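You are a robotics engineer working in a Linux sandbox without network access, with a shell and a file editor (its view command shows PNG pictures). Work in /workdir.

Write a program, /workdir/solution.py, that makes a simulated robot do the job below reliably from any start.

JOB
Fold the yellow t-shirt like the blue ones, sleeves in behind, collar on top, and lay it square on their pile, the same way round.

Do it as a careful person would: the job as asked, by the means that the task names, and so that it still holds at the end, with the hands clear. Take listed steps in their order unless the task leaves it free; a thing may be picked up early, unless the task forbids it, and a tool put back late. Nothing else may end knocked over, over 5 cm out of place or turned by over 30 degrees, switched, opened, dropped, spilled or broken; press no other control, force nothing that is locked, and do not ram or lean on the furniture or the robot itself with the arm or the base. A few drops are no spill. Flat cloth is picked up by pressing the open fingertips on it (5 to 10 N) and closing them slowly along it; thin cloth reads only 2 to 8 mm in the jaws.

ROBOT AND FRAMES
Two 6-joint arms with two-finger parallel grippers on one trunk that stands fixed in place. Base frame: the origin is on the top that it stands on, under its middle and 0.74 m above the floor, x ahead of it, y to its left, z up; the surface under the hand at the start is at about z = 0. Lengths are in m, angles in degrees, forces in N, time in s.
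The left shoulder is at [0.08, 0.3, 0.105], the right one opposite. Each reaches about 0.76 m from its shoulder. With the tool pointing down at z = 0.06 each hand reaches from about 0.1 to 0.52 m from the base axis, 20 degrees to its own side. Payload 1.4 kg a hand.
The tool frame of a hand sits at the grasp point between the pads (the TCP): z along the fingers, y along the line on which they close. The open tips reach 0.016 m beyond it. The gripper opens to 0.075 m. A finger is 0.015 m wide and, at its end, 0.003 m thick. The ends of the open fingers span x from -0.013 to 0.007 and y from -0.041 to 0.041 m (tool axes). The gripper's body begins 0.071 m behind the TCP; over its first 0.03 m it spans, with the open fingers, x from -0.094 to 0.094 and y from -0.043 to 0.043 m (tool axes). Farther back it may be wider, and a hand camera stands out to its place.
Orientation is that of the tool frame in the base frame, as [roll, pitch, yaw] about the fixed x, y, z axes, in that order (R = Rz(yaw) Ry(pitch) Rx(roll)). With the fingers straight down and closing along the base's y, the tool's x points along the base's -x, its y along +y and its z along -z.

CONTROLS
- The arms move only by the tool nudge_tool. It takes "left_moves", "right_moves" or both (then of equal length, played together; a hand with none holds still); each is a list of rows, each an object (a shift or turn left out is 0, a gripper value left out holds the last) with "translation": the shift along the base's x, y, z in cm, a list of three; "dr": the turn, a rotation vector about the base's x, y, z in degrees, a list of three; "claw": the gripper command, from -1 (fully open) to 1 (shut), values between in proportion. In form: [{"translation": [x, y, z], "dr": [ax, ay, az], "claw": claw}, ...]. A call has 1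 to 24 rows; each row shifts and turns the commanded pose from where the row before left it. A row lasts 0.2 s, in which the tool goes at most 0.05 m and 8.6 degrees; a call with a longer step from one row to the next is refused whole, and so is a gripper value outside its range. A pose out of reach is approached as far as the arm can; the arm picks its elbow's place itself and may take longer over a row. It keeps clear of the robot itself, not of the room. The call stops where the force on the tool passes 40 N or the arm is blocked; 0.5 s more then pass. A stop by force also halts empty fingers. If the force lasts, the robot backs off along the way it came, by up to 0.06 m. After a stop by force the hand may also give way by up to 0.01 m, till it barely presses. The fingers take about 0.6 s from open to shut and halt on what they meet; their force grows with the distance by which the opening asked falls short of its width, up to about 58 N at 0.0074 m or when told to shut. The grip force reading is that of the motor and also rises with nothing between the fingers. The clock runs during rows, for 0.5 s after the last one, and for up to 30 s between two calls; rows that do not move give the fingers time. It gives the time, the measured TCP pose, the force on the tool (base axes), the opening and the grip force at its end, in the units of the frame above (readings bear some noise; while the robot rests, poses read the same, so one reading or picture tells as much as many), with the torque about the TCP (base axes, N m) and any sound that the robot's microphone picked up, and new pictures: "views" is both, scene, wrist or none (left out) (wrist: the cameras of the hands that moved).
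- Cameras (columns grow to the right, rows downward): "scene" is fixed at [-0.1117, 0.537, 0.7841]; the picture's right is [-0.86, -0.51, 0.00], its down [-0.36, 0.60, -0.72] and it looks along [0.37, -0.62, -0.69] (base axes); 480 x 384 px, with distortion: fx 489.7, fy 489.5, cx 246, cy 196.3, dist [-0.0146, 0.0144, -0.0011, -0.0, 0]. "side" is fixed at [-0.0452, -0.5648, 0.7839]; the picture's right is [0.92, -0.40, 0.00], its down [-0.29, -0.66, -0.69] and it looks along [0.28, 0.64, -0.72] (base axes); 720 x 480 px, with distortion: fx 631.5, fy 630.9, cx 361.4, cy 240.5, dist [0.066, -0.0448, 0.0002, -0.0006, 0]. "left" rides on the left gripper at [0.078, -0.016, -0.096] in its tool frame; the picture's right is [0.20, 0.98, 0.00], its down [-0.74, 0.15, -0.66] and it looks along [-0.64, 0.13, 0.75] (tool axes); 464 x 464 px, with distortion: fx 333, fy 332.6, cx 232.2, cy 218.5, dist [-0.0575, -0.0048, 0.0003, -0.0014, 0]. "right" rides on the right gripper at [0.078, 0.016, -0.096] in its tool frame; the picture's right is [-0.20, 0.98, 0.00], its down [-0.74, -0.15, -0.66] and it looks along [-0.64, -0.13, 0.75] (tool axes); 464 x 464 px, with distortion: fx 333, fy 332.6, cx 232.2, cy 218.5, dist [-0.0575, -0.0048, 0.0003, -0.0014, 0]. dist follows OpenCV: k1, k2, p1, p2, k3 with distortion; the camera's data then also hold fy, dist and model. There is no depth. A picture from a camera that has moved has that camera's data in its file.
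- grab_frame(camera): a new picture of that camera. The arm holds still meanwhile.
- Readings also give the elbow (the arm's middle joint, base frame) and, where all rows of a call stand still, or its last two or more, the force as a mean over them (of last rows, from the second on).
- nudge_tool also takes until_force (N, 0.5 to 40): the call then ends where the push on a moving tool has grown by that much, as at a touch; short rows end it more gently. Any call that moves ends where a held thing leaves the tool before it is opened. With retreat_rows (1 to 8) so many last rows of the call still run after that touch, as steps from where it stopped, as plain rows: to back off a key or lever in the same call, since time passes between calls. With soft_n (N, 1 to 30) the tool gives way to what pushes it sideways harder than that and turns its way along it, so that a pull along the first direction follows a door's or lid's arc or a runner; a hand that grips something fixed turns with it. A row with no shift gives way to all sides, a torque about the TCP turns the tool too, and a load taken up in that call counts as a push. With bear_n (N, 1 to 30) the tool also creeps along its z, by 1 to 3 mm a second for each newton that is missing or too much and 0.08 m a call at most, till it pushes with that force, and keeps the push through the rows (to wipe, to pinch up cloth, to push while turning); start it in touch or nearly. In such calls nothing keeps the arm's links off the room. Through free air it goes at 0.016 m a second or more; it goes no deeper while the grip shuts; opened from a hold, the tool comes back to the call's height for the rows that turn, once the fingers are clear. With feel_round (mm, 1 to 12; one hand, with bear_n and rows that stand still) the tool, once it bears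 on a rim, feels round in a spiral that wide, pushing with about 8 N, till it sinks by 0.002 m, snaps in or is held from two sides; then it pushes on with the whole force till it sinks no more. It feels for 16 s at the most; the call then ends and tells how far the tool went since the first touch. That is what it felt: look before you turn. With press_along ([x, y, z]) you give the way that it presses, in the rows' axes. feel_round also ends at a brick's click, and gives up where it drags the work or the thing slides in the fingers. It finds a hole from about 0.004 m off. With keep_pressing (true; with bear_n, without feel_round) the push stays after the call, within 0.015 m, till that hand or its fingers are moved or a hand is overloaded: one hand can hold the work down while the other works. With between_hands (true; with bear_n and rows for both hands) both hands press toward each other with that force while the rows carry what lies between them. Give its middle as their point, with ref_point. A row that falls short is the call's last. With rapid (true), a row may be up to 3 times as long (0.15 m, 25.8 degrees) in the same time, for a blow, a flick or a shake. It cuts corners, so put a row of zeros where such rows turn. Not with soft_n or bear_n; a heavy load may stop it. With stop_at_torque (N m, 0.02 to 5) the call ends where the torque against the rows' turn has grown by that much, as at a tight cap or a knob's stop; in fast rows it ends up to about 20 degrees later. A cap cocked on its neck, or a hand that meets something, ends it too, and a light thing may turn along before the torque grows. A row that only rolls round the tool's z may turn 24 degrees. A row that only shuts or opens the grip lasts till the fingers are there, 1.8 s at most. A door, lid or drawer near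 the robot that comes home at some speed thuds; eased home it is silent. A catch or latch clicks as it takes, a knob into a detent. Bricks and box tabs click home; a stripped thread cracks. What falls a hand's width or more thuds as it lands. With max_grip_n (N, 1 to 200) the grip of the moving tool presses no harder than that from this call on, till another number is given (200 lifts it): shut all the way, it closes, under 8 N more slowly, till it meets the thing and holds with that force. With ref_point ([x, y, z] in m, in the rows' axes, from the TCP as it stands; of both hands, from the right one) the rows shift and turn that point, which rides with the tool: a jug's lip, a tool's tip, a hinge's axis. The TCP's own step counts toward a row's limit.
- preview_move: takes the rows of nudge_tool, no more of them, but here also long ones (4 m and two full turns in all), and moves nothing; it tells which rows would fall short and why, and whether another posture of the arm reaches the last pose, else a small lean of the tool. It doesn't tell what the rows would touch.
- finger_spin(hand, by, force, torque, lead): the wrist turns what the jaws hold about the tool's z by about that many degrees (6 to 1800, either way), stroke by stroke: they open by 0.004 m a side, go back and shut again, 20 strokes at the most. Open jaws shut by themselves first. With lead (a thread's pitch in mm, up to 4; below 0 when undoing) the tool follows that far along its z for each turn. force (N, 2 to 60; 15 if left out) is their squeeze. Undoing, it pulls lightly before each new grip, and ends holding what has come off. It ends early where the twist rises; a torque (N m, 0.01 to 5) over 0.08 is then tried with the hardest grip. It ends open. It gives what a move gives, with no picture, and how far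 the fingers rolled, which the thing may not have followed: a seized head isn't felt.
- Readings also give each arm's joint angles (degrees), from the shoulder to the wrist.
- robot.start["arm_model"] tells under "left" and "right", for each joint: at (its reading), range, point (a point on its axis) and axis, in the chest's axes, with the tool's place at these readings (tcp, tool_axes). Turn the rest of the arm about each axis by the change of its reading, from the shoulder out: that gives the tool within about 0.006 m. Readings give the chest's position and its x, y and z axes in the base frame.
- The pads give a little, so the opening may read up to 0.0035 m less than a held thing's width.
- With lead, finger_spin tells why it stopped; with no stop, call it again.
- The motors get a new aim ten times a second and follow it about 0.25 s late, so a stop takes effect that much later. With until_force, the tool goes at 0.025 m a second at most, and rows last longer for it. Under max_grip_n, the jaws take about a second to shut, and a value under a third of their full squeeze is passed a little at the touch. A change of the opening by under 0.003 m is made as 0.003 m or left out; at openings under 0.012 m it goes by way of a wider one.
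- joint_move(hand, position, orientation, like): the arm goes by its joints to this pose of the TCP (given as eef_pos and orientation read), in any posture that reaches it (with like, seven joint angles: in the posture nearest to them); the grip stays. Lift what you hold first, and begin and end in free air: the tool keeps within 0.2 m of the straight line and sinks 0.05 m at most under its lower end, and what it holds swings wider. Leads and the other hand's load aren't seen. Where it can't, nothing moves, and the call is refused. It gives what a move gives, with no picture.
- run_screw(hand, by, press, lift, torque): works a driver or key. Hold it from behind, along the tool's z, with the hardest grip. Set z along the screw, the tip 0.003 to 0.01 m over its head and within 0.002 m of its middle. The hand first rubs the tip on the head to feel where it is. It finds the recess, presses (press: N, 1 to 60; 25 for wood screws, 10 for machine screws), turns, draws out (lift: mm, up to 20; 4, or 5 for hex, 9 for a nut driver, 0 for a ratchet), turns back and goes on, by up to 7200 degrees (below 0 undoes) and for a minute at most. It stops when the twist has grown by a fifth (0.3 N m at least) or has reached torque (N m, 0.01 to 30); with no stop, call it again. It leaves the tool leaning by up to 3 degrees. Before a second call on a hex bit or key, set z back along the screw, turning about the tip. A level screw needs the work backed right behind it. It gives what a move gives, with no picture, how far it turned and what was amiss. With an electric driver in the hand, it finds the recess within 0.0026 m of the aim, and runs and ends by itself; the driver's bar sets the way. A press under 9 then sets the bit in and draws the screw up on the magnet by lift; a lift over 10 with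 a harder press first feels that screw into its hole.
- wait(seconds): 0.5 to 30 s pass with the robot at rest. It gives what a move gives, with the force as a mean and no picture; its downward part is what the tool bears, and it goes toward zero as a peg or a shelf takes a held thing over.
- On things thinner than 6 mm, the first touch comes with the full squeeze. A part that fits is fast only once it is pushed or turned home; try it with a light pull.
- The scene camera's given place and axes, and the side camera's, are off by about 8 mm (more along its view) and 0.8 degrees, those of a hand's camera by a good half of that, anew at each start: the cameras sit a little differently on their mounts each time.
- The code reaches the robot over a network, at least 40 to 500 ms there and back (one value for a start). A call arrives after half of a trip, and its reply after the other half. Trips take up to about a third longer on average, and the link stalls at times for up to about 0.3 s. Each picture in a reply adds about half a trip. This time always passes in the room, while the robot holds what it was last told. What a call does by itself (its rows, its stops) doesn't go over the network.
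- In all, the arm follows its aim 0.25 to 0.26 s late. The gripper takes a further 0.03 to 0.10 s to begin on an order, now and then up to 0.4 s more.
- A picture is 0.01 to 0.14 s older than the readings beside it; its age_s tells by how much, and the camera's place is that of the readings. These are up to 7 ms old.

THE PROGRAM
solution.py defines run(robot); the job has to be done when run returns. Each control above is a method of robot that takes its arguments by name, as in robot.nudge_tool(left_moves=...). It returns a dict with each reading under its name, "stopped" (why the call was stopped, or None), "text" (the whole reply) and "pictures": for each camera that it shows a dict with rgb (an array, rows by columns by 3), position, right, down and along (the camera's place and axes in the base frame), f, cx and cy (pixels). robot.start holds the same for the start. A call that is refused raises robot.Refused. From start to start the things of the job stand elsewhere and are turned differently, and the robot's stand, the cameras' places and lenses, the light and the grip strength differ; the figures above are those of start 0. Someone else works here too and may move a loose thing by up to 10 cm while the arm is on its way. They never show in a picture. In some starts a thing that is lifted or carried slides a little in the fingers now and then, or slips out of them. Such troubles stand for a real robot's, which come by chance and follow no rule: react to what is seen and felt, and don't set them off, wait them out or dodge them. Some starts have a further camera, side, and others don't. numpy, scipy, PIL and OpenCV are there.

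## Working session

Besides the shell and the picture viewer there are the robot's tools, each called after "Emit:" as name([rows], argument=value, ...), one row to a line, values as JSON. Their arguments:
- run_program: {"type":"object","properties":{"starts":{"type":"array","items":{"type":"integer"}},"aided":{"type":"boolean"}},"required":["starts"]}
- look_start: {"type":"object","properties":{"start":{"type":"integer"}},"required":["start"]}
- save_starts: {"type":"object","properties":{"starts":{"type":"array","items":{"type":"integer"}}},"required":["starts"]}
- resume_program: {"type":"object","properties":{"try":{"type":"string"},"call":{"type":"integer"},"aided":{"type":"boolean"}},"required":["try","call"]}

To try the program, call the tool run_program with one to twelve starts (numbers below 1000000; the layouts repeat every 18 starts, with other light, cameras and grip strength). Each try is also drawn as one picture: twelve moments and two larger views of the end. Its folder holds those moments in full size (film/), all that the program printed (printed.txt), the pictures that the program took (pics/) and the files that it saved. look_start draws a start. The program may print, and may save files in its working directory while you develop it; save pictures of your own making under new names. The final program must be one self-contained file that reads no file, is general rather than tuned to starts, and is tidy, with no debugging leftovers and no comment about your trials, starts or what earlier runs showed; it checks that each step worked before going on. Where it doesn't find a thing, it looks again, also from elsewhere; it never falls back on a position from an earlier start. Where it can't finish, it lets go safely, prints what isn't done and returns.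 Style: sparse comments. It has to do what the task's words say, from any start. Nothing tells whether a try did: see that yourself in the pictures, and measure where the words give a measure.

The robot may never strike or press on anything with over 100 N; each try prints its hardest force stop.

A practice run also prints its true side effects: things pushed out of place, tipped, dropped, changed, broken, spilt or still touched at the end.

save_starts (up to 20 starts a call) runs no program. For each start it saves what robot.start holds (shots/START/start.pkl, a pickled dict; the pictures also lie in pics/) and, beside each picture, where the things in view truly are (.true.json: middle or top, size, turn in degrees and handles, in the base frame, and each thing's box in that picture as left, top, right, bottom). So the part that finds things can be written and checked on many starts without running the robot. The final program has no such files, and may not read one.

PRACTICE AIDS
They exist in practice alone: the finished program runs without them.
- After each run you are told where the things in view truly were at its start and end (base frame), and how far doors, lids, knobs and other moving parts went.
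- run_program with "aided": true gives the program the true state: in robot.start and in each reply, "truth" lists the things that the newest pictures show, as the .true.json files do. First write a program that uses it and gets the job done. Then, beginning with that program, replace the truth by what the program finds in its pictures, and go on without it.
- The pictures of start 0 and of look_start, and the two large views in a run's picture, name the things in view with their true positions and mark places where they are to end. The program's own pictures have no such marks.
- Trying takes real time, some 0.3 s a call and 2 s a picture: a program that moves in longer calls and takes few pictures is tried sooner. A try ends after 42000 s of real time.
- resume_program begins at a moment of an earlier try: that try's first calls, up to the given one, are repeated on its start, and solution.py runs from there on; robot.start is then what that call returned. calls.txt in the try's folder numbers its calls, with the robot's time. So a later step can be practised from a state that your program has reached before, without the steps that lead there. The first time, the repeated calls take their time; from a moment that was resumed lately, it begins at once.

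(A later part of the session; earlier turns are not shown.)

```bash
cd /workdir && cat src/d_rig.py; cat dev/x6.py dev/devlog.py; cat mk2.sh
```

```text
# The robot. Postures are kept as true joint angles; the calibrated errors are taken off when commanding.

OPEN, READY, SHUT = -1., -.2, 1.
BITE = .025
# Ways of letting go: the fingers' lean, their opening, and how far they then move out and up.
SWEEP, SHORT_SWEEP, WITHDRAW = (0, READY, .04, .002), (0, .1, .035, .004), (.55, .25, .035, .02)


class Grasp:
    """A pinch at the cloth's edge, with one finger outside it and one on it. Given a level, it presses no deeper."""

    def __init__(self, edge, inward, level=None, creep=.005):
        self.edge, self.inward, self.level, self.slack = edge, inward, level, 0.
        self.opened, self.pinched, self.held = (edge + t * inward for t in (.009, .009 + creep, BITE))


def rows_between(Q):
    """Shifts and turns of both hands from each posture to the next."""
    poses = [forward(h, Q[:, 6 * i:6 * i + 6]) for i, h in enumerate(HANDS)]
    return (np.array([np.diff(p, axis=0) for p, _, _ in poses]),
            np.array([Rot.from_matrix(R[1:] @ R[:-1].transpose(0, 2, 1)).as_rotvec(degrees=True) for _, R, _ in poses]))


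def moves(Q, claws):
    return {h + '_moves': [dict(translation=(100 * d).tolist(), dr=w.tolist(), claw=float(np.clip(c, -1, 1)))
                           for d, w, c in zip(*rows)] for h, *rows in zip(HANDS, *rows_between(Q), np.transpose(claws))}


class Rig:
    def __init__(self, robot):
        self.robot, self.reply = robot, robot.start
        self.errors = {h: np.zeros(15) for h in HANDS}
        self.claws = np.full(2, OPEN)
        self.pile, self.marks, self.adrift, self.margin = None, None, False, MARGIN
        self.sync()
        self.lookouts = [self.overhead_postures(h) for h in HANDS]

    def offsets(self):
        return np.concatenate([JOINT_DOUBT * self.errors[h][:6] for h in HANDS])

    def readings(self):
        return np.concatenate([np.delete(self.reply[h + '_joint angles'], 2) for h in HANDS])

    def sync(self):
        self.commanded = self.readings()

    def posture(self):
        return self.commanded + self.offsets()

    def shift(self, h):
        return .004 * self.errors[h][6:9]

    def ground(self, p, spread=0.):
        """Height of what lies within `spread` of the places p, with a soft edge."""
        if self.pile is None:
            return 0 * p[..., 0]
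        return Pile.HEIGHT * np.clip((spread - self.pile.outside(p)) / (.003 + .6 * spread) + .5, 0, 1)

    def skim(self, p):
        """The place p, raised where open fingers would brush the pile."""
        return at(p, max(p[2], (Pile.HEIGHT + .018) * np.clip((.06 - self.pile.outside(p)) / .012, 0, 1)))

    def hazard(self, edge, inward):
        """From 0 to 1 as the fingers of a pinch come near the pile's side or near other things."""
        room = np.array([self.pile.outside(edge + t * inward) for t in (-.014, .01, .031)])
        astride = np.minimum(hinge(.036 - room.min(0)), hinge(room.max(0) + .028)) / .012
        return np.maximum(astride.clip(0, 1), lookup(self.clutter, edge))

    def play(self, steps, views='none'):
        """Runs steps of (posture, claws, metres a row, least rows). False if the robot stopped on the way."""
        Q, claws = [self.commanded], [self.claws]
        for goal, grip, pace, count in steps:
            while True:
                part = np.linspace(Q[-1], goal - self.offsets(), count + 1)
                shifts, turns = rows_between(part)
                if dist(shifts, 0).max() <= pace and dist(turns, 0).max() <= 8.5:
                    break
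                count += 1
            Q += list(part[1:])
            claws += list(np.linspace(claws[-1], claws[-1] if grip is None else grip, count + 1)[1:])
        for first in range(0, len(Q) - 1, 24):
            last = min(first + 24, len(Q) - 1)
            self.reply = self.robot.nudge_tool(views=views if last == len(Q) - 1 else 'none',
                                               **moves(np.array(Q[first:last + 1]), claws[first + 1:last + 1]))
            self.commanded, self.claws = Q[last], claws[last]
            short = 'out of reach' in self.reply['text']
            if short or self.reply['stopped']:
                self.margin = min(self.margin + .003 * short, .021)
                self.sync()
                self.adrift = True
                return False
        return True

    def route(self, goal, claws=None):
        return [(q, claws, .049, 1) for q in transit(self, self.posture(), goal)]

    def pose_for_pictures(self, goal):
        return self.play(self.route(goal, [OPEN, OPEN]) + [(goal, None, .01, 2)], views='wrist')

    def let_go(self):
        """Opens both hands and lifts them clear."""
        self.play([(self.posture(), [OPEN, OPEN], .02, 1)])
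        for wider in (.008, .016, .03):
            q = self.posture()
            keys = {h: np.array([key(at(p, max(p[2], .12)))]) for h, p in zip(HANDS, tips(q))}
            if self.play([(refine(self, q[None], keys, (q, None), wider=wider)[0][0], None, .025, 1)]):
                break

    def reset(self):
        """After a stop the commanded pose is in doubt, so it is set anew."""
        for i, h in enumerate(HANDS):
            q = self.commanded[6 * i:6 * i + 6]
            p, R, _ = forward(h, q)
            try:
                self.reply = self.robot.joint_move(hand=h, position=p.tolist(), like=np.insert(q, 2, 0).tolist(),
                                                   orientation=Rot.from_matrix(R).as_euler('xyz', True).tolist())
            except self.robot.Refused:
                continue
        self.adrift = False

    def stops(self, h, grasp, path, release):
        """Place, jaw direction, kind of key and lean of one hand, from above its pinch to above its release."""
        z = press = grasp.level
        if z is None:
            z = self.ground(grasp.held)
            press = z - np.clip(.05 * dist(grasp.edge, foot(h)[:2]), .01, .02)
        a, b, (lean, _, out, up) = grasp.opened, grasp.pinched, release
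        *way, (last, inward) = [(self.skim(p), jaws) for p, jaws in path]
        away = self.skim(last - at(out * inward, -up))
        pinch = [(at(a, z + .09), LOOSE), (at(a, z + .028), PINCH), (at(a, press + .004), PINCH), (at(b, press), PINCH),
                 (at(b, z + .022), LOOSE)]
        parting = [(last, RELEASE), (last - at(.004 * inward), RELEASE), (away, LOOSE), (away + .09 * UP, LOOSE)]
        stops = ([(p, grasp.inward, kind) for p, kind in pinch] + [(*stop, LOOSE) for stop in way]
                 + [(p, inward, kind) for p, kind in parting])
        return [(*stop, at(lean * inward) * (i > len(stops) - 6)) for i, stop in enumerate(stops)]

    def plan(self, grasps, path, release):
        """Postures for pinching the cloth, taking it along the path and letting go. None if the arms can't."""
        if any(g.level is None and self.hazard(g.edge, g.inward) >= 1 for g in grasps.values()):
            return None
        stops = {h: self.stops(h, g, [stop[h] for stop in path], release) for h, g in grasps.items()}
        places = np.array([[stop[0] - self.shift(h) for stop in stops[h]] for h in stops])
        close = len(grasps) == 2 and dist(*places[:, 3]) < .18
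        towards, weights = close * unit(places[::-1] - places), SIDE_BY_SIDE if close else APART
        places[:, 5:] -= .004 * towards[:, 5:]
        keys = {h: [key(p, jaws, weights[kind], lean + .3 * d - UP)
                    for (_, jaws, kind, lean), p, d in zip(stops[h], places[i], towards[i])] for i, h in enumerate(stops)}
        Q, keys, cost = solve(self, keys, np.arange(5, 4 + len(path)), close)
        keys = np.array([keys[h] for h in grasps])
        p, R = map(np.array, zip(*(forward(h, q)[:2] for h, q in zip(HANDS, np.split(Q, 2, 1)) if h in grasps)))
        got, wanted = aimed(p, R, keys), keys[..., :3]
        miss, strain = dist(got, wanted).max(0), abs(dist(got[0], got[-1]) - dist(wanted[0], wanted[-1]))[5:-2]
        faults = (miss[[2, 3, -4]].max() / .007, miss.max() / .04, strain.max() / (.012 if close else .025),
                  abs(R[:, 3, 2, 1]).max() / .13, leaning(R[:, 3]).max() / .63, abs(np.diff(Q, axis=0)).max() / 60,
                  1.1 - 100 * clearance(self, between(Q)))
        log('plan', {h: (g.edge, np.degrees(angle(g.inward)).round().item()) for h, g in grasps.items()}, 'cost %.0f' % cost, 'faults', np.round(faults, 2), 'at', miss.argmax(), 'OK' if max(faults) < 1 else 'NO')
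        return Q if max(faults) < 1 else None

    def handle(self, hands, Q, release, pace, turn_back):
        """Carries out a plan. Gives the hands that kept their hold to the end, or None if a pinch caught nothing."""
        ready, shut, opened = ([c if h in hands else OPEN for h in HANDS] for c in (READY, SHUT, release[1]))
        pinched = (self.play(self.route(Q[0], ready) + [(Q[1], None, .04, 1)])
                   and self.play([(Q[2], None, .015, 1), (Q[3], shut, .01, 5), (Q[3] + .05 * (Q[4] - Q[3]), None, .01, 2),
                                  (Q[4], None, .02, 1)]))
        if not pinched or self.holding(hands) != hands:
            log('MISSED')
            self.let_go()
            return None
        way = [(q, None, pace, 1) for q in Q[5:-4]] + [(Q[-4], None, .02, 2)]
        parting = [(Q[-3], opened, .01, 3), (Q[-2], None, .014, 1), (Q[-1], None, .04, 1)]
        if self.play(way):
            self.margin = MARGIN
            if not self.play(parting):
                self.let_go()
            return hands
        log('LOST')
        kept = self.holding(hands)
        done = dist(tips(Q[5:-3]), tips(self.posture())).sum(-1).argmin()
        self.claws = np.where([h in kept for h in HANDS], SHUT, OPEN)
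        back = [(q, None, pace, 1) for q in Q[done + 4:3:-1]]
        if not self.play(back if turn_back else way[done + 1:] + parting) or turn_back:
            self.let_go()
        return kept if kept != hands else ()

    def holding(self, hands):
        return tuple(h for h in hands if .0008 < self.reply[h + '_opening'] < .02)

    def view(self, name):
        if name not in self.reply['pictures']:
            self.reply = self.robot.grab_frame(camera=name)
        view = View(name, self.reply)
        view.eye, view.axes = view.corrected(np.zeros(6), self.errors[name])
        if self.marks:
            register(view, self.marks, self.errors[name])
        return view

    def overhead_postures(self, h):
        """Postures in which the hand's camera looks down from high up, with that camera's place and axes."""
        Q = np.array([(a, b, c, 80, d, e) for a, (b, c), d, e in product(
            range(-50, 61, 10), ((-38, 86), (-26, 82), (-12, 76), (3, 66), (17, 50)), range(42, 139, 8),
            (-108, -75, 75, 108))])
        view = View(h, self.robot.start)
        p0, R0, _ = forward(h, view.joints)
        p, R, joints = forward(h, Q)
        eyes, axes = p + R @ ((view.eye - p0) @ R0), view.axes @ R0 @ R.transpose(0, 2, 1)
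        parts = balls(h, p, R, joints)
        good = (eyes[:, 2] > .42) & (axes[:, 2, 2] < -.8) & (gaps_to_body(parts).min(-1) > .03)
        return Q[good], eyes[good], axes[good], parts[good], view

    def best_lookout(self, points, earlier):
        """The pair of overhead postures that adds most to what has been seen of the points."""
        ranked, now = [], self.posture().reshape(2, 6)
        counts = sum(lookup(v.overhead()[1], points) for v in earlier) + np.zeros(len(points))
        for (Q, eyes, axes, parts, view), q in zip(self.lookouts, now):
            d = at(points) - eyes[:, None]
            X = d @ axes.transpose(0, 2, 1)
            uv = (X[..., :2] / X[..., 2:].clip(.05) * view.lens[0] + view.lens[2:]).astype(int).clip(0, 463)
            free = np.pad(cv2.erode(view.open, np.ones((21, 21), np.uint8))[10:-10, 10:-10], 10)
            shown = free[uv[..., 1], uv[..., 0]] * (-unit(d)[..., 2])
            effort = abs(Q - q).max(-1) / 5000 + sum(hinge(.1 - dist(eyes, v.eye)) for v in earlier)
            top = np.argsort(effort - (shown / (1 + counts)).mean(-1))[:90]
            ranked.append((Q[top], shown[top], parts[top], effort[top]))
        (Qa, a, parts_a, effort_a), (Qb, b, parts_b, effort_b) = ranked
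        worth = (1 - np.exp(-1.5 * (counts + a[:, None] + b))).mean(-1) - effort_a[:, None] - effort_b
        worth -= gaps_between(parts_a[:, None], parts_b).min(-1) < .05
        i, j = np.unravel_index(worth.argmax(), worth.shape)
        return np.r_[Qa[i], Qb[j]]

    def look(self, region, earlier=()):
        """Two pictures from above that show as much as they can of the region."""
        stride = max(1, int(np.sqrt(region.sum() / 500)))
        points = GRID[::stride, ::stride][region[::stride, ::stride]]
        for _ in range(3):
            if self.pose_for_pictures(self.best_lookout(points, earlier)):
                break
        views = [self.view(h) for h in HANDS]
        if self.adrift:
            self.reset()
        return views

    def survey(self):
        """Calibrates the arms and cameras, and finds the table and the pile."""
        views = [View(name, self.robot.start) for name in self.robot.start['pictures']]
        region = (dist(GRID, (.25, 0)) < .45) & (GRID[..., 0] > .06) & (GRID[..., 0] < .62)
        above = self.look(region)
        above += self.look(region, above)
        for y, jaws in ((.17, (1, .3)), (.2, (-.7, 1))):
            keys = {h: [key((.27, y * s, .2), (jaws[0], jaws[1] * s), lean=(0, .35 * s, -1))] for h, s in SIDE.items()}
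            self.pose_for_pictures(solve(self, keys)[0][0])
            views += [self.view(h) for h in HANDS]
        self.errors = calibrate(views + above)
        self.marks = [np.concatenate(part) for part in zip(*map(landmarks, above))]
        self.table = table_top(views + above)
        self.clutter = morph(clutter(views + above), cv2.MORPH_DILATE, .03)
        for tries in range(4):
            pile = Pile(above, self.table)
            log('PILE score %.2f shown %.2f' % (pile.score, pile.shown), pile.middle, pile.way)
            if pile.score > .38 - .05 * tries and pile.shown > .95 - .08 * tries:
                self.pile = pile
                return above
            above += self.look(morph(pile.mask, cv2.MORPH_DILATE, .12) if pile.mask.any() else self.table, above)
        raise Unfinished('the pile of blue t-shirts was not found')


CAP = 165 * 60
VARIANT = dict(carry=(WITHDRAW, SHORT_SWEEP)[START // 18 % 2], half=(WITHDRAW, SHORT_SWEEP)[START // 18 % 2])


def report(job, box, *more):
    pile = job.rig.pile
    log('PACKET', pile.frame.own(box.middle), box.size, 'turn %.0f filled %.2f jut %.3f wrinkles %.0f' % (np.degrees(wrap(angle(box.way) - angle(pile.way))), box.filled, box.jut, 1000 * job.shape.wrinkles),
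        'rough %.2f' % box.roughness(PACKET), *more, 'print', len(job.shape.print) and box.frame.own(job.shape.print.mean(0)))


def tug(job, box, goal, turn):
    """One hand pinches the rim and pulls."""
    shape, rho = job.shape, .074
    P, want = shape.rim - box.middle, np.r_[goal - box.middle, turn * rho]
    A = np.stack([np.stack([1 + 0 * P[:, 0], 0 * P[:, 0]], -1), np.stack([0 * P[:, 0], 1 + 0 * P[:, 0]], -1), across(P) / rho], 1)
    F = np.linalg.pinv(A) @ want
    left = dist(np.einsum('nij,nj->ni', A, F), want)
    w = F + (dot(across(P), F) / rho ** 2)[:, None] * across(P)
    cost = left + .01 * hinge(dot(unit(w), shape.inward) + .3) + (P @ box.way > .045) + .002 * np.minimum(*(reach_cost(h, shape.rim, shape.inward) for h in HANDS))
    i = cost.argmin()
    g = Grasp(shape.rim[i], shape.inward[i], Pile.HEIGHT + .002, .012)
    log('TUG at', box.frame.own(g.edge), 'by', w[i] @ np.c_[box.frame.u, box.frame.v], 'left %.3f' % left[i])
    job.act(((hands, [{h: (at(g.pinched + t * w[i], .06), rotated(g.inward, t * turn)) for h in hands} for t in (.5, 1)]) for hands in assignments([g])), VARIANT['carry'], .012)


def experiments(job):
    if 'f_start' in os.getcwd() and START < 100:
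        return
    s = 1 if START % 2 else -1
    levels = (.008, .001)[::s]
    for kind, level, offset, twist in (('rub', levels[0], (0, 0), 0), ('rub', levels[1], (s * .012, .012), .2 * s), ('tug', 0, (0, 0), 0), ('rub', levels[0], (-s * .012, -.012), -.2 * s)):
        box, off = job.inspect()
        pile = job.rig.pile
        if box.roughness(PACKET) > 2 or pile.outside(box.middle) > -.02 or time.time() - T0 > CAP + 2400:
            return
        goal, turn = pile.frame(offset), wrap(angle(pile.way) + twist - angle(box.way))
        log('EXP', kind, level, 'by', (goal - box.middle) @ np.c_[pile.frame.u, pile.frame.v], 'turn %.0f' % np.degrees(turn))
        if kind == 'rub':
            job.rig.slide(box.middle, goal, turn, Pile.HEIGHT + level)
        else:
            tug(job, box, goal, turn)


def note(job, views, shape):
    job.count = getattr(job, 'count', -1) + 1
    t = true_shirt(job.rig)
    log('NOTE', job.count, 'views', len(views), 'hidden', shape.hidden.sum(), 'cpu %.0f' % time.process_time(), t and (t['lies_open'], t['top_z']))
    dump('step%d' % job.count, job.rig, views, anchors=job.anchors, released=job.released, centre=shape.middle, clutter=np.packbits(job.rig.clutter), all=job.rig.reply.get('truth'),
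         grasps=job.grasps and {h: (g.edge, g.inward) for h, g in job.grasps.items()})


def timed(act):
    def call(job, *a, **kw):
        if time.time() - T0 > CAP + 1800 * getattr(job, 'folding', 0):
            raise Unfinished('time')
        return act(job, *a, **kw)
    return call


def timed_slide(slide):
    def call(rig, *a):
        if time.time() - T0 > CAP + 2700:
            raise Unfinished('time')
        return slide(rig, *a)
    return call


Rig.slide = timed_slide(Rig.slide)


def marked(f, value):
    def call(job, *a):
        job.folding = value
        return f(job, *a)
    return call


Job.act, Job.fold_in_half, Job.spread = timed(Job.act), marked(Job.fold_in_half, 1), marked(Job.spread, 0)


def run(robot):
    job = Job(Spy(robot))
    try:
        job.work()
        print('done', job.moves)
    except Unfinished as why:
        print(why)
    except Exception:
        import traceback
        log(traceback.format_exc())
        print(traceback.format_exc()[-300:])


import os, pickle, time
LOG = open('log.txt', 'w', buffering=1)
START = int(os.getcwd().split('start')[-1].split('_')[0]) if 'start' in os.getcwd() else 0
np.set_printoptions(suppress=True, linewidth=190, precision=3)
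T0 = time.time()


def log(*a):
    print(*a, file=LOG)


def true_shirt(rig):
    return next((t for t in rig.reply.get('truth', []) if 'yellow' in t['name']), None)


def dump(name, rig, views, **more):
    vs = [dict(v.__dict__, rgb=cv2.imencode('.png', v.rgb)[1], open=np.packbits(v.open)) for v in views]
    pickle.dump(dict(views=vs, truth=true_shirt(rig), errors=rig.errors, table=np.packbits(rig.table), commanded=rig.commanded,
                     pile=rig.pile and (rig.pile.middle, rig.pile.way), **more), open(name + '.pkl', 'wb'))


class Spy:
    def __init__(s, robot):
        s.robot, s.start, s.Refused = robot, robot.start, robot.Refused

    def __getattr__(s, name):
        def call(**kw):
            t = time.time()
            if name == 'nudge_tool' and kw.get('views') == 'none' and any(r['claw'] > -.5 for h in HANDS for r in kw.get(h + '_moves', [])[-1:]) and 'f_start' not in os.getcwd():
                kw['views'] = 'both'
            r = getattr(s.robot, name)(**kw)
            if name == 'preview_move' and 'every' not in r['text']:
                log('  PREVIEW', r['text'][:230])
            if name == 'joint_move':
                log('  JOINT MOVE', np.array(kw['position']), r[kw['hand'] + '_eef_pos'], r['clock'])
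            if name == 'nudge_tool':
                log('  %4.0f +%3.0fs t=%.1f n=%d' % (t - T0, time.time() - t, r['clock'], len(kw.get('left_moves') or kw.get('right_moves'))),
                    *['%s %s F%s op %.4f %.0f' % (h[0], np.array(r[h + '_eef_pos']), np.round(r[h + '_wrist_force']).astype(int), r[h + '_opening'], r[h + '_grip_force']) for h in HANDS],
                    r['stopped'] or '', *[l[:200] for l in r['text'].split('\n') if 'reach' in l or 'sound' in l])
            return r
        return call
#!/bin/sh
cd /workdir; if [ $# -gt 0 ]; then cat src/[a-y]*.py dev/devlog.py "$@" > solution.py; else cat src/*.py > solution.py; fi; python3 -m py_compile solution.py
```

```bash
cd /workdir && cat src/c_cam.py
```

```text
# Cameras. Every picture is mapped onto one grid on the table: rows run along x, columns along y.

CELL = .002
ORIGIN = np.array([-.1, -.62])
GRID = ORIGIN + CELL * np.stack(np.mgrid[:430, :620], -1)
TO_STAND = np.minimum(dist(GRID, 0) - .07, gap_to_bases(at(GRID)))
PAST_FINGERS = np.array([(0, 0), (464, 0), (464, 322), (337, 172), (299, 176), (286, 336), (235, 336), (215, 364),
                         (130, 360), (165, 148), (127, 135), (0, 243)])
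JOINT_DOUBT = np.array([.4, .5, .5, 2.2, 2.2, 2.4])
PLAY = np.array([.3, .2, .2, .25, .25, .25])


def cells(p):
    return (np.asarray(p)[..., :2] - ORIGIN) / CELL


def lookup(field, p):
    i = ((p - ORIGIN) / CELL + .5).astype(np.int32)
    return field[i[..., 0].clip(0, field.shape[0] - 1), i[..., 1].clip(0, field.shape[1] - 1)]


def fill(*polygons):
    mask = np.zeros(GRID.shape[:2], np.uint8)
    for polygon in polygons:
        cv2.fillPoly(mask, [np.round(cells(polygon)[:, ::-1] * 8).astype(np.int32)], 1, shift=3)
    return mask > 0


def morph(mask, op, radius):
    disc = cv2.getStructuringElement(cv2.MORPH_ELLIPSE, (2 * round(radius / CELL) + 1,) * 2)
    return cv2.morphologyEx(mask.astype(np.uint8), op, disc) > 0


def depth_in(mask):
    """Distance to the mask's edge, positive inside."""
    inside, outside = (cv2.distanceTransform(m.astype(np.uint8), cv2.DIST_L2, 5) for m in (mask, ~mask))
    return np.clip((inside - outside) * CELL, -1, 1)


def largest(mask):
    n, labels, stats, _ = cv2.connectedComponentsWithStats(mask.astype(np.uint8))
    return labels == 1 + stats[1:, 4].argmax() if n > 1 else mask


def blur(a, sigma, weight=None):
    if weight is None:
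        return cv2.GaussianBlur(a.astype(np.float32), (0, 0), sigma)
    return blur(a * weight, sigma) / (blur(weight, sigma) + 1e-4)


def backlash(h, q):
    """The shoulder falls back through its play when the arm's weight lies behind it."""
    p, _, joints = forward(h, q)
    weight = dot(np.array([1.1, .7, .9, .2]) @ (np.vstack([joints[1:4], p]) - joints[0]), unit(joints[0] - foot(h)))
    return np.array([0, -.55 * (weight < 0), 0, 0, 0, 0])


class View:
    def __init__(self, name, reply):
        picture = reply['pictures'][name]
        self.name, self.rgb = name, np.ascontiguousarray(picture['rgb'])
        self.lens = picture['f'], picture.get('fy', picture['f']), picture['cx'], picture['cy']
        self.distortion = picture.get('dist', np.zeros(5))
        u, _, v = np.linalg.svd([picture[k] for k in ('right', 'down', 'along')])
        self.read = self.eye, self.axes = np.array(picture['position'], float), u @ v
        self.open = np.ones(self.rgb.shape[:2], np.uint8)
        if name in HANDS:
            self.joints = np.delete(reply[name + '_joint angles'], 2)
            self.backlash = backlash(name, self.joints)
            outline = (PAST_FINGERS - (232, 0)) * (SIDE[name], 1) + (232, 0)
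            self.open = cv2.fillPoly(0 * self.open, [outline], 1)
        rows, columns = np.indices(self.open.shape)[:, ::4, ::4]
        sight = unit(at(np.stack([columns, rows], -1) - self.lens[2:], self.lens[0])) @ self.axes
        for h in HANDS:
            p, R, joints = forward(h, np.delete(reply[h + '_joint angles'], 2))
            first = (ARM + 8) * (h == name)
            parts, radii = balls(h, p, R, joints)[first:] - self.eye, (RADII[first:] + .02).clip(0, .05)
            hidden = (hinge(sight @ parts.T) ** 2 > dot(parts, parts) - radii ** 2).any(-1)
            self.open &= cv2.resize(1 - hidden.astype(np.uint8), self.open.shape[::-1])

    def corrected(self, own, arm=None):
        """Camera place and axes, given the errors of this view and of its arm in standard deviations."""
        eye, axes = self.read
        if self.name not in HANDS:
            return eye + .006 * own[:3], axes @ Rot.from_rotvec(.009 * own[3:]).as_matrix()
        p0, R0, _ = forward(self.name, self.joints)
        p, R, _ = forward(self.name, self.joints + JOINT_DOUBT * arm[:6] + PLAY * own + self.backlash)
        mount = Rot.from_rotvec(.005 * arm[12:]).as_matrix()
        return p + .004 * arm[6:9] + R @ ((eye - p0) @ R0 + .003 * arm[9:12]), axes @ R0 @ mount @ R.T

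    def pixels(self, P):
        X = (P - self.eye) @ self.axes.T
        x, y = np.moveaxis(X[..., :2] / np.maximum(X[..., 2:], 1e-3), -1, 0).clip(-1.5, 1.5)
        (k1, k2, p1, p2, k3), (fx, fy, cx, cy), r = self.distortion, self.lens, x * x + y * y
        g = 1 + r * (k1 + r * (k2 + r * k3))
        return (fx * (x * g + 2 * p1 * x * y + p2 * (r + 2 * x * x)) + cx,
                fy * (y * g + p1 * (r + 2 * y * y) + 2 * p2 * x * y) + cy)

    def warp(self, image, P):
        u, v = self.pixels(P)
        return cv2.remap(image, u.astype(np.float32), v.astype(np.float32), cv2.INTER_LINEAR)

    def overhead(self, z=0.):
        """The picture laid on the grid at height z, and where it shows the grid."""
        P = at(GRID, z)
        seen = (self.warp(self.open * 255, P) > 250) & (dist(P, self.eye) < 3 * self.eye[2])
        return self.warp(self.rgb, P), seen & ((P - self.eye) @ self.axes[2] > .05)

    def rays(self, p):
        X = (at(p) - self.eye) @ self.axes.T
        return X / X[:, 2:]


def grain(view):
    """The table's grain as this view shows it, with even contrast."""
    image, seen = view.overhead()
    r, g, b = np.moveaxis(image.astype(np.float32) + 4, -1, 0)
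    wood = morph((r > 1.03 * g) & (g > 1.05 * b) & (b > .42 * g) & (g > 30), cv2.MORPH_CLOSE, .002)
    wood = morph(wood & seen, cv2.MORPH_ERODE, .004)
    shade = np.log(g + b)
    lines = (blur(shade, .9, wood) - blur(shade, 5, wood)) * wood
    return lines / np.sqrt(blur(lines ** 2, 18, wood) + 1e-5), wood


def landmarks(view):
    lines, wood = grain(view)
    sift = cv2.SIFT_create(2500, contrastThreshold=.03, edgeThreshold=25)
    points, looks = sift.detectAndCompute(np.clip(128 + 50 * lines, 0, 255).astype(np.uint8),
                                          morph(wood, cv2.MORPH_ERODE, .004).astype(np.uint8))
    data = np.array([(*k.pt[::-1], np.radians(k.angle), np.log(k.size)) for k in points]).reshape(-1, 4)
    return ORIGIN + CELL * data[:, :2], looks, data[:, 2], data[:, 3]


def pair_up(a, b):
    if min(len(a[0]), len(b[0])) < 15:
        return None
    unlike = (a[1] ** 2).sum(1)[:, None] + (b[1] ** 2).sum(1) - 2 * a[1] @ b[1].T
    for axis in range(2):
        unlike[abs(a[0][:, axis, None] - b[0][:, axis]) > .11] = np.inf
    j = unlike.argmin(1)
    i = np.nonzero((unlike.argmin(0)[j] == np.arange(len(j))) & (unlike.min(1) < 300 ** 2)
                   & (abs(wrap(a[2] - b[2][j])) < .45) & (abs(a[3] - b[3][j]) < .4))[0]
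    if len(i) < 15:
        return None
    _, agree = cv2.findHomography(a[0][i], b[0][j[i]], cv2.RANSAC, .004, maxIters=4000)
    if agree is None or agree.sum() < max(14, .15 * len(i)):
        return None
    i = i[agree.ravel() > 0]
    i = i[np.linspace(0, len(i) - 1, min(len(i), 40)).astype(int)]
    return a[0][i], b[0][j[i]]


def calibrate(views):
    """Bundle adjustment on the table's grain. Returns each arm's errors and moves the views to their true places."""
    marks = [landmarks(v) for v in views]
    links = []
    for i, j in combinations(np.argsort([v.eye[2] for v in views]), 2):
        pair = pair_up(marks[i], marks[j])
        if pair is not None:
            links.append((np.full(len(pair[0]), i), np.full(len(pair[0]), j), views[i].rays(pair[0]),
                          views[j].rays(pair[1])))
    x = np.zeros(30 + 6 * len(views))

    def poses(x):
        arms = dict(zip(HANDS, x[:30].reshape(2, 15)))
        return [v.corrected(own, arms.get(v.name)) for v, own in zip(views, x[30:].reshape(-1, 6))]

    def misfit(flat):
        eyes, axes = flat[:, :3], flat[:, 3:].reshape(-1, 3, 3)
        d = np.einsum('ni,nij->nj', near_rays, axes[near])
        X = np.einsum('nij,nj->ni', axes[far], eyes[near] - d * eyes[near, 2:] / d[:, 2:] - eyes[far])
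        return X[:, :2] / X[:, 2:] - far_rays[:, :2]

    def errors(x):
        return misfit(np.array([np.r_[eye, axes.ravel()] for eye, axes in poses(x)]))

    if links:
        near, far, near_rays, far_rays = map(np.concatenate, zip(*links))
        for i, spread in enumerate((.05, .02, .01, .005, .003, .003, .003)):
            e = errors(x)
            if i in (0, 2):
                J = np.stack([errors(x + d) - e for d in .01 * np.eye(len(x))], -1).reshape(-1, len(x)) / .01
            w = np.repeat(1 / (spread ** 2 + (e ** 2).sum(1) / 2), 2)
            x = x - np.linalg.solve((J.T * w) @ J + np.eye(len(x)), (J.T * w) @ e.ravel() + x)
    for v, (eye, axes) in zip(views, poses(x)):
        v.eye, v.axes = eye, axes
    return dict(zip(HANDS, x[:30].reshape(2, 15)))


def register(view, marks, arm):
    """Takes up the play of the joints by fitting a hand camera's view to the known grain of the table."""
    pair = pair_up(landmarks(view), marks)
    if pair is None:
        return
    rays = view.rays(pair[0])

    def errors(own):
        view.eye, view.axes = view.corrected(own, arm)
        return np.r_[np.arcsinh((view.rays(pair[1]) - rays)[:, :2].ravel() / .004), own]

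    errors(least_squares(errors, np.zeros(6), max_nfev=15).x)


def table_top(views):
    """The convex region in which pairs of views agree on the grain."""
    grains = [grain(v) for v in views]
    agree = np.zeros(GRID.shape[:2], bool)
    for (u, (a, wa)), (v, (b, wb)) in combinations(zip(views, grains), 2):
        if dist(u.eye, v.eye) > .15:
            both = wa & wb
            likeness = blur(a * b * both, 6) / np.sqrt(blur(a * a * both, 6) * blur(b * b * both, 6) + 1e-3)
            agree |= morph((likeness > .62) & both, cv2.MORPH_OPEN, .016)
    agree = largest(morph(agree, cv2.MORPH_DILATE, .02)) & agree
    points = np.vstack([GRID[agree], [(-.05, .36), (-.05, -.36), (.12, .36), (.12, -.36), (.45, 0)]])
    hull = fill(cv2.convexHull(points.astype(np.float32))[:, 0])
    return depth_in(hull) > .022


class Colours:
    """Yellowness, blueness, redness and brightness of a view laid on the grid, set against the table's colour."""

    def __init__(self, view, z):
        image, seen = view.overhead(z)
        r, g, b = np.moveaxis(np.log(blur(image, .6) + 4), -1, 0)
        glare = image[..., 0] > 250
        wood = seen & ~glare & (r - b > .4) & (g > 3.6) & (g - b - .8 * (r - g) < .6) & (dist(GRID, (.28, 0)) < .38)
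        red, warm = (np.median((r - g)[wood]), np.median((g - b)[wood])) if wood.any() else (.3, .45)
        self.red = np.where(glare, hinge(r - g - red), r - g - red)
        self.yellow = (g - b - warm - .8 * self.red - 2.5 * hinge(-.2 - self.red)) * (g > 2.9)
        self.blue, self.light, self.seen = (b - r) * (g > 3.1), g, seen & (image[..., 1] < 250)


def clutter(views):
    """Where things lie that are neither table nor t-shirt."""
    maps = [Colours(v, .015) for v in views]
    odd = sum((abs(m.red) > .17) & (m.yellow < .2) & (m.blue < 0) & m.seen for m in maps)
    odd = (odd > .7 * sum(m.seen for m in maps)) & (odd > 1) & (TO_STAND > .03)
    return morph(morph(odd, cv2.MORPH_CLOSE, .008), cv2.MORPH_OPEN, .018)


class Frame:
    """Axes on the table; also takes arrays of them."""

    def __init__(self, origin, u, v):
        self.origin, self.u, self.v = origin, u, v

    def __call__(self, p):
        return self.origin + self.direction(p)

    def __getitem__(self, i):
        return Frame(self.origin[i], self.u[i], self.v[i])

    def direction(self, d):
        return d[0] * self.u + d[1] * self.v

    def own(self, p):
        return (p - self.origin) @ np.array([self.u, self.v]).T


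def upright(origin, v):
    return Frame(origin, -across(v), v)


def fit_box(points, way):
    """Middle, direction (the one nearest to `way`) and size of the tightest rectangle round nearly all points."""
    turns = heading(angle(way) + np.radians(np.arange(-45, 45, .5)))
    spans = np.array([np.percentile(points @ t.T, (2, 98), axis=0) for t in (across(turns), turns)])
    sizes = (spans[:, 1] - spans[:, 0]) / .96
    best = sizes.prod(0).argmin()
    return spans[..., best].mean(1) @ [across(turns[best]), turns[best]], turns[best], sizes[:, best]


def nearby(origin, v, reach, turn):
    """Frames shifted and turned a little from this one, and how far each has moved."""
    x, y, a = (g.ravel() for g in np.meshgrid(*(np.linspace(-d, d, n) for d, n in ((reach, 31), (reach, 31), (turn, 21)))))
    return upright(origin + np.c_[x, y], rotated(v, a)), dist(np.c_[x, y, .15 * a], 0)


def symmetric(half):
    return np.vstack([half, half[-2::-1] * (-1, 1)])


def along(polygon, step):
    ends = np.vstack([polygon, polygon[:1]])
    run = np.r_[0, np.cumsum(dist(ends[1:], ends[:-1]))]
    return np.stack([np.interp(np.arange(0, run[-1], step), run, c) for c in ends.T], -1)


def folded_pattern():
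    """Places on a folded t-shirt that look bright or dark: either side of its edge and of its collar's seam."""
    edge = along(symmetric(np.array([(.073, -.086), (.081, .068), (.057, .079), (.045, .095), (0, .088)])), .013)
    seam = symmetric(np.array([(.05, .068), (.042, .056), (.033, .046), (.023, .039), (.012, .034), (0, .033)]))
    inward = unit((0, .085) - seam)
    parts = ((.94 * edge, 1), (1.06 * edge, -1), (.6 * edge[::2], .7), (seam, -4), (seam + .01 * inward, 2),
             (seam - .01 * inward, 2))
    return np.vstack([np.c_[points, np.full(len(points), weight)] for points, weight in parts])


class Pile:
    """The blue pile, by the middle of its top t-shirt and the direction of that one's collar."""
    HEIGHT, SIZE, PATTERN = .04, np.array([.18, .199]), folded_pattern()

    def __init__(self, views, table, before=None):
        maps = [Colours(v, .036) for v in views]
        blue = [(m.blue > -.04) & m.seen for m in maps]
        bare = sum((m.blue < -.15) & (m.yellow < .15) & m.seen for m in maps)
        seen = sum(m.seen for m in maps)
        relief = sum((blur(m.light, 1, k) - blur(m.light, 5, k)).clip(-.05, .05) * k for m, k in zip(maps, blue))
        relief = (20 * relief - bare) / (seen + .3)
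        self.mask = (sum((m.blue > .03) & m.seen for m in maps) > .6 * seen) & morph(table, cv2.MORPH_DILATE, .05)
        self.mask = largest(morph(self.mask, cv2.MORPH_OPEN, .008))

        def search(middle, way, reach, turn):
            frames, _ = nearby(middle, way, reach, turn)
            field = blur(relief, max(.6, 14 * reach))
            score = sum(weight * lookup(field, frames(p)) for *p, weight in self.PATTERN) / len(self.PATTERN)
            if before:
                score -= .8 * dist(frames.origin, before.middle) + .1 * dist(frames.v, before.way)
            return score.max(), frames.origin[score.argmax()], frames.v[score.argmax()]

        if before:
            found = [search(before.middle, before.way, *span) for span in ((.03, .2), (.12, .6))]
        else:
            middle = GRID[self.mask if self.mask.any() else table].mean(0)
            found = [search(middle, heading(a), .04, .4) for a in np.arange(8) * np.pi / 4]
        self.score, self.middle, self.way = max((search(*f[1:], .01, .06) for f in found), key=lambda f: f[0])
        self.frame = upright(self.middle, self.way)
        self.shown = ((sum(blue) + bare)[self.outside(GRID) < .01] > 0).mean()

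    def outside(self, p):
        d = abs(self.frame.own(p[..., :2])) - self.SIZE / 2
        return dist(hinge(d), 0) + np.minimum(d.max(-1), 0)

    def apart(self, other):
        return dist(self.middle, other.middle) + .1 * dist(self.way, other.way)
```

```bash
cd /workdir && cat dev/ed.py dev/c55.py dev/rp.py dev/ops.sh dev/fk.sh dev/c56.py dev/c69.py dev/use.py
```

```text
def sub(f,a,b,n=1):
    s=open(f).read(); assert s.count(a)>=1,(f,a); assert n==0 or s.count(a)==n,(f,a,s.count(a)); open(f,'w').write(s.replace(a,b))
def between(f,a,b,new):
    s=open(f).read(); i=s.index(a); j=s.index(b,i) if b else len(s); open(f,'w').write(s[:i]+new+s[j:])
A,B,C,D,E,R,G=['/workdir/src/%s.py'%n for n in 'a_kin b_plan c_cam d_rig e_shirt f_room g_job'.split()]
"""Plan-only test of the best sites of layouts."""
exec(open('/workdir/dev/use.py').read())
LINES=[]
log=lambda *a:LINES.append(' '.join(map(str,a)))
VARIANT=dict(carry=WITHDRAW,half=WITHDRAW); MOST_MOVES=1e9
def rig_of(L):
    f=glob.glob(f'/workdir/runs/01[23]_start{L}/*.pkl'); rig,V,d=undump(f[0]); rig.clutter=morph(clutter(V),cv2.MORPH_DILATE,.03)
    p=true_pile(L); P=rig.pile; P.middle=np.array(p['centre'][:2]); P.way=heading(np.radians(p['yaw']+90)); P.frame=upright(P.middle,P.way)
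    rig.commanded=np.array([0,-12,76,80,90,75.]*2); rig.margin=MARGIN
    rig.handle=lambda hands,Q,*a,**k:(setattr(rig,'Q',Q),hands)[1]
    return rig
def fakeshape(rig,poly):
    s=Shape.__new__(Shape); s.mask=fill(np.array(poly)); s.points=GRID[s.mask]; s.area=len(s.points)*CELL**2; s.rim=rim(s.mask); s.deeper=0; s.printed=False; s.depth=depth_in(s.mask)
    soft=blur(s.mask,10); s.inward=unit(lookup(np.stack(np.gradient(soft),-1),s.rim)); s.risk=.1*rig.hazard(s.rim,s.inward)
    return s
def job_of(L):
    job=Job.__new__(Job); job.rig=rig_of(L); job.moves=job.misses=job.lays=0; job.shunned=[]; job.released=[]; job.room=Room(job.rig); return job
def brief():
    out=[]
    for l in LINES:
        if l.startswith('plan'):
            f=np.array(l.split('faults')[1].split('at')[0].strip(' []').split(),float); out.append(l.split('cost')[1].split()[0]+('' if f.max()<1 else '!%s%.1f'%('pmstljc'[f.argmax()],f.max())))
        elif l.startswith('HALVING'): out.append('|'+l[8]+''.join(l.split()[2:3])+'/'+l.split()[-1])
    LINES.clear(); return ' '.join(out)
class L_: pass
if __name__=='__main__':
  ims=[]
  for L in map(int,sys.argv[1:]):
    t=time.time(); job=job_of(L); rig,room=job.rig,job.room; print('L',L,[l for l in LINES if 'LANDING' in l][-1][8:].replace('np.float64',''),'%.0fs'%(time.time()-t)); LINES.clear()
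    im=np.full((*GRID.shape[:2],3),40,np.uint8); im[rig.table]=(70,95,130); im[TO_STAND<0]=0; im[rig.clutter]=(0,120,0); im[rig.pile.outside(GRID)<0]=(160,110,70); im=show(im[...,::-1]); P=rig.pile
    cv2.arrowedLine(im,tuple(px(P.middle).tolist()),tuple(px(P.middle+.08*P.way).tolist()),(255,255,255),3)
    c=room.costs.copy(); rng=np.random.default_rng(L)
    for k in range(2):
        i=c.argmin(); F0=room.sites[i]; cv2.polylines(im,[px(np.array([F0(p) for p in OUTLINE]))],True,[(0,220,255),(255,255,255)][k],3-2*k)
        for n in range(3 if k==0 else 1):
            v=rotated(F0.v,rng.normal()*.12*(n>0)); F=upright(F0(CENTRE)+rng.normal(size=2)*.015*(n>0)-CENTRE[1]*v,v)
            lie=L_(); lie.frame=F; lie.size=np.ones(2); job.shape=fakeshape(rig,[F(p) for p in OUTLINE]); t=time.time(); ok=job.can_finish(lie)
            print('  ',k,F(CENTRE),'%4.0f'%np.degrees(angle(F.v)),'%.0f/%.0f'%(c[i],room.folding_cost(F)),'ok' if ok else 'FAIL',brief(),'%.0fs'%(time.time()-t),flush=True)
        c[dist(room.sites.origin,F0.origin)+.2*dist(room.sites.v,F0.v)<.2]=999
    print('   offsets',rig.offsets().round(1))
    im=im[20:400,60:560].copy(); cv2.putText(im,str(L),(5,40),0,1.4,(255,255,255),2); cv2.imwrite('/tmp/site%d.png'%L,cv2.resize(im,(300,228),interpolation=cv2.INTER_AREA))
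"""replay helpers: a Job built from a dump"""
exec(open('/workdir/dev/use.py').read())
import re
LINES=[]
log=lambda *a:LINES.append(' '.join(map(str,a)))
report=lambda *a:None
VARIANT=dict(carry=WITHDRAW,half=WITHDRAW)
class Done(Exception): pass
ROOMS={}
def logs(run,s): return open(f'/workdir/runs/{run}_start{s}/log.txt').read().split('NOTE ')[1:]
def job_at(run,s,n,height=None,room=True):
    rig,V,d=undump(f'/workdir/runs/{run}_start{s}/step{n}.pkl'); rig.commanded=d['commanded']; rig.margin=MARGIN
    job=Job.__new__(Job); job.rig=rig; job.moves=job.misses=job.lays=job.drapes=0; job.shunned=[]; job.released=d['released']; job.anchors=d['anchors']; job.history=[]
    job.shape=Shape(rig,V,height); job.V=V; job.d=d; job.place=job.shape.middle
    if room:
        if (run,s) not in ROOMS: ROOMS[run,s]=Room(rig)
        job.room=ROOMS[run,s]
    def handle(hands,Q,*a,**k):
        rig.Q=Q; raise Done
    rig.handle=handle
    return job
def until_done(f,*a):
    try: return f(*a)
    except Done: return 'acted'
def dense(Q,n=20): return np.vstack([np.linspace(a,b,n,endpoint=False) for a,b in zip(Q,Q[1:])]+[Q[-1:]])
def worst(rig,Q):
    D=dense(Q)-rig.offsets(); a,b=body('left',D[:,:6]),body('right',D[:,6:]); G=dist(a[:,:,None],b[:,None])-RADII[:,None]-RADII; k,i,j=np.unravel_index(G.argmin(),G.shape)
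    return 'gap %.3f at %.2f of %d balls %d %d'%(G.min(),k/20,len(Q),i,j)
#!/bin/sh
r=$1; shift
for s in "$@"; do f=/workdir/runs/${r}_start$s/log.txt; [ $r = f ] && f=/tmp/f_start$s/log.txt; echo "== $s"; awk '/^NOTE/{printf "| %s: ",$2} /^LIE/{printf "a%s e%s r%s f%s ",substr($3,3),$5,$11,$NF} /^(SIDE|PAIR|TIPS|HALF$|CARRY|MISSED|LOST|MIDDLE|SLIDE)/{printf "%s ",$1} /^FOLD SIDE/{printf "FOLD "} /^(UNTIDY|ON PILE|PACKET|BOX|PILE MOVED|EXP|TUG)/{printf "%s ",$0} /^LAY/{if($3>0)printf "span%s ",$3} /PREVIEW/{printf "pv "} /^plan/{n++} /^NOTE/{if(n>1)printf "(plans %d) ",n; n=0} END{print ""}' $f | tr -d '[]'; done
#!/bin/sh
cd /workdir; echo "$@" | tr ' ' '\n' | OMP_NUM_THREADS=1 OPENBLAS_NUM_THREADS=1 xargs -P2 -I{} sh -c 'python3 dev/fake3.py {} $MISS 2>&1 | tail -6 | tr "\n" " "; echo "ops $(grep -c ^NOTE /tmp/f_start{}/log.txt)"'
"""half folds: strip and packet in the same frame (held end at the bottom)"""
exec(open('/workdir/dev/use.py').read())
import re
run=sys.argv[1]; H=int(sys.argv[2]); ims=[]; W=int(H*.52); S=H/.56
for s in sys.argv[3:]:
    L=open(f'/workdir/runs/{run}_start{s}/log.txt').read().split('NOTE ')
    for n in range(1,len(L)-1):
        if '\nHALF\n' not in L[n] or 'MISSED' in L[n]: continue
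        how=re.findall(r'HALVING (\w+) (\S+)',L[n])[-1]
        rig,V,d=undump(f'/workdir/runs/{run}_start{s}/step{n}.pkl'); G=d['grasps']; v=G['left'][1]; u=-across(v); o=(G['left'][0]+G['right'][0])/2+(.18-float(how[1])/2)*v
        f=lambda p:tuple((np.array([(np.array(p[:2])-o)@u,-(np.array(p[:2])-o)@v])*S+(W/2,H/2)).round().astype(int).tolist())
        M=cv2.getAffineTransform(np.float32([px(o),px(o+.2*u),px(o+.2*v)]),np.float32([f(o),f(o+.2*u),f(o+.2*v)]))
        for k in (n-1,n):
            rig,V,e=undump(f'/workdir/runs/{run}_start{s}/step{k}.pkl'); im=cv2.warpAffine(show(fused(V,rig.ground(GRID)+(.01 if k<n else .02))),M,(W,H),flags=cv2.INTER_CUBIC)
            cv2.line(im,(W//2,0),(W//2,H),(255,255,255),1)
            for p,c in zip([G[h][0] for h in HANDS] if k<n else d['released'],[(0,0,255),(255,0,0)]): cv2.circle(im,f(p),4,c,-1)
            t=e['truth']
            if t:
                for p in t['own_corners']: cv2.circle(im,f(p),3,(255,0,255),1)
                cv2.circle(im,f(t['neck']),3,(0,200,0),-1)
            cv2.putText(im,'%s.%d'%(s,k) if k<n else how[0]+' '+how[1],(3,14),0,.5,(255,255,255),1); ims.append(im)
C=int(os.environ.get('C',8)); ims+=[0*ims[0]]*(-len(ims)%C)
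cv2.imwrite('/workdir/v/a.png',np.vstack([np.hstack(ims[i:i+C]) for i in range(0,len(ims),C)]))
"""box features of strips and packets"""
exec(open('/workdir/dev/use.py').read())
import re
run=sys.argv[1]; m=lambda x:' '.join('%3.0f'%(1000*y) for y in np.ravel(x))
for s in sys.argv[2:]:
    L=open(f'/workdir/runs/{run}_start{s}/log.txt').read().split('NOTE ')[1:]
    for n in range(1,len(L)):
        kind='strip' if 'BOX' in L[n] and 'FOLD SIDE' in L[n-1] else 'pack' if '\nHALF\n' in L[n-1] and 'PACKET' in L[n] else 'pile' if 'CARRY' in L[n-1] and ' mis ' in L[n] else None
        if not kind: continue
        rig,V,d=undump(f'/workdir/runs/{run}_start{s}/step{n}.pkl'); sh=Shape(rig,V,dict(strip=.008,pack=.014,pile=.054)[kind]); t=d['truth']
        way=rig.pile.way if kind=='pile' else unit(np.array(t['neck'][:2])-sh.middle); b=Box(sh,way); k=np.linspace(0,len(b.sides)-1,6).astype(int)
        print(kind,'%s.%-2d'%(s,n),m(b.size),'f %.2f jut'%b.filled,m(b.jut),'crook',m(b.crooked),'|',m(b.sides[k,0]),'|',m(b.sides[k,1]),'| neck',m(b.frame.own(np.array(t['neck'][:2]))),'print',sh.print is not None and m(b.frame.own(sh.print)))
import glob,sys,pickle,json,time,os
for f in sorted(glob.glob('/workdir/src/[a-y]*.py')): exec(compile(open(f).read(),f,'exec'))
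sys.path.insert(0,'/workdir/dev')
from mont import mont
np.set_printoptions(suppress=True,linewidth=190,precision=3)
def show(im): return np.ascontiguousarray(im[::-1,::-1,::-1])
def px(p): return (np.array(GRID.shape[1::-1])-1-cells(p)[...,::-1]).round().astype(np.int32)
def edge(im,mask,col):
    cv2.drawContours(im,cv2.findContours(np.ascontiguousarray(mask[::-1,::-1]).astype(np.uint8),cv2.RETR_LIST,cv2.CHAIN_APPROX_NONE)[0],-1,col,1)
def truth(s):
    T={}
    for c in ('side','scene','left','right'):
        try:
            for t in json.load(open(f'/workdir/shots/{s}/pics/000_{c}.true.json'))['things']: T[(t['name'],tuple(t['centre']))]=t
        except Exception: pass
    return list(T.values())
def true_pile(s): return max([t for t in truth(s) if 'blue' in t['name']],key=lambda t:t['centre'][2])
def undump(f):
    d=pickle.load(open(f,'rb')); V=[]
    for x in d['views']:
        v=View.__new__(View); v.__dict__.update(x); v.rgb=cv2.imdecode(x['rgb'],1); v.open=np.unpackbits(x['open'])[:v.rgb[...,0].size].reshape(v.rgb.shape[:2]); V.append(v)
        if v.name in HANDS: v.backlash=backlash(v.name,v.joints)
    rig=Rig.__new__(Rig); rig.errors=d['errors']; rig.table=np.unpackbits(d['table'])[:GRID[...,0].size].reshape(GRID.shape[:2])>0
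    rig.pile=Pile.__new__(Pile); rig.pile.middle,rig.pile.way=d['pile'][:2]; rig.pile.frame=upright(*d['pile'][:2])
    rig.clutter=np.unpackbits(d['clutter'])[:rig.table.size].reshape(rig.table.shape)>0 if 'clutter' in d else rig.table&False
    return rig,V,d
def fused(V,z):
    o=[v.overhead(z) for v in V]; w=[(cv2.distanceTransform(m.astype(np.uint8),2,3).clip(0,8)*(-unit(at(GRID)-v.eye)[...,2])**12)[...,None]**2 for (a,m),v in zip(o,V)]
    g=[110/np.median(a[m][:,1]) for a,m in o]
    return np.clip(sum(a*k*x for (a,m),k,x in zip(o,w,g))/(sum(w)+1e-12),0,255).astype(np.uint8)
def crop(im,c,r=.29):
    x,y=px(np.array(c)); n=int(r/CELL); im=np.pad(im,((n,n),(n,n),(0,0))); return np.ascontiguousarray(im[y:y+2*n,x:x+2*n])
def mark(im,t):
    if t:
        for p,col in zip(t['own_corners']+[t['neck']],[(0,0,255),(0,0,255),(255,0,0),(255,0,0),(0,160,0)]): cv2.circle(im,tuple(px(np.array(p)).tolist()),3,col,-1)
```

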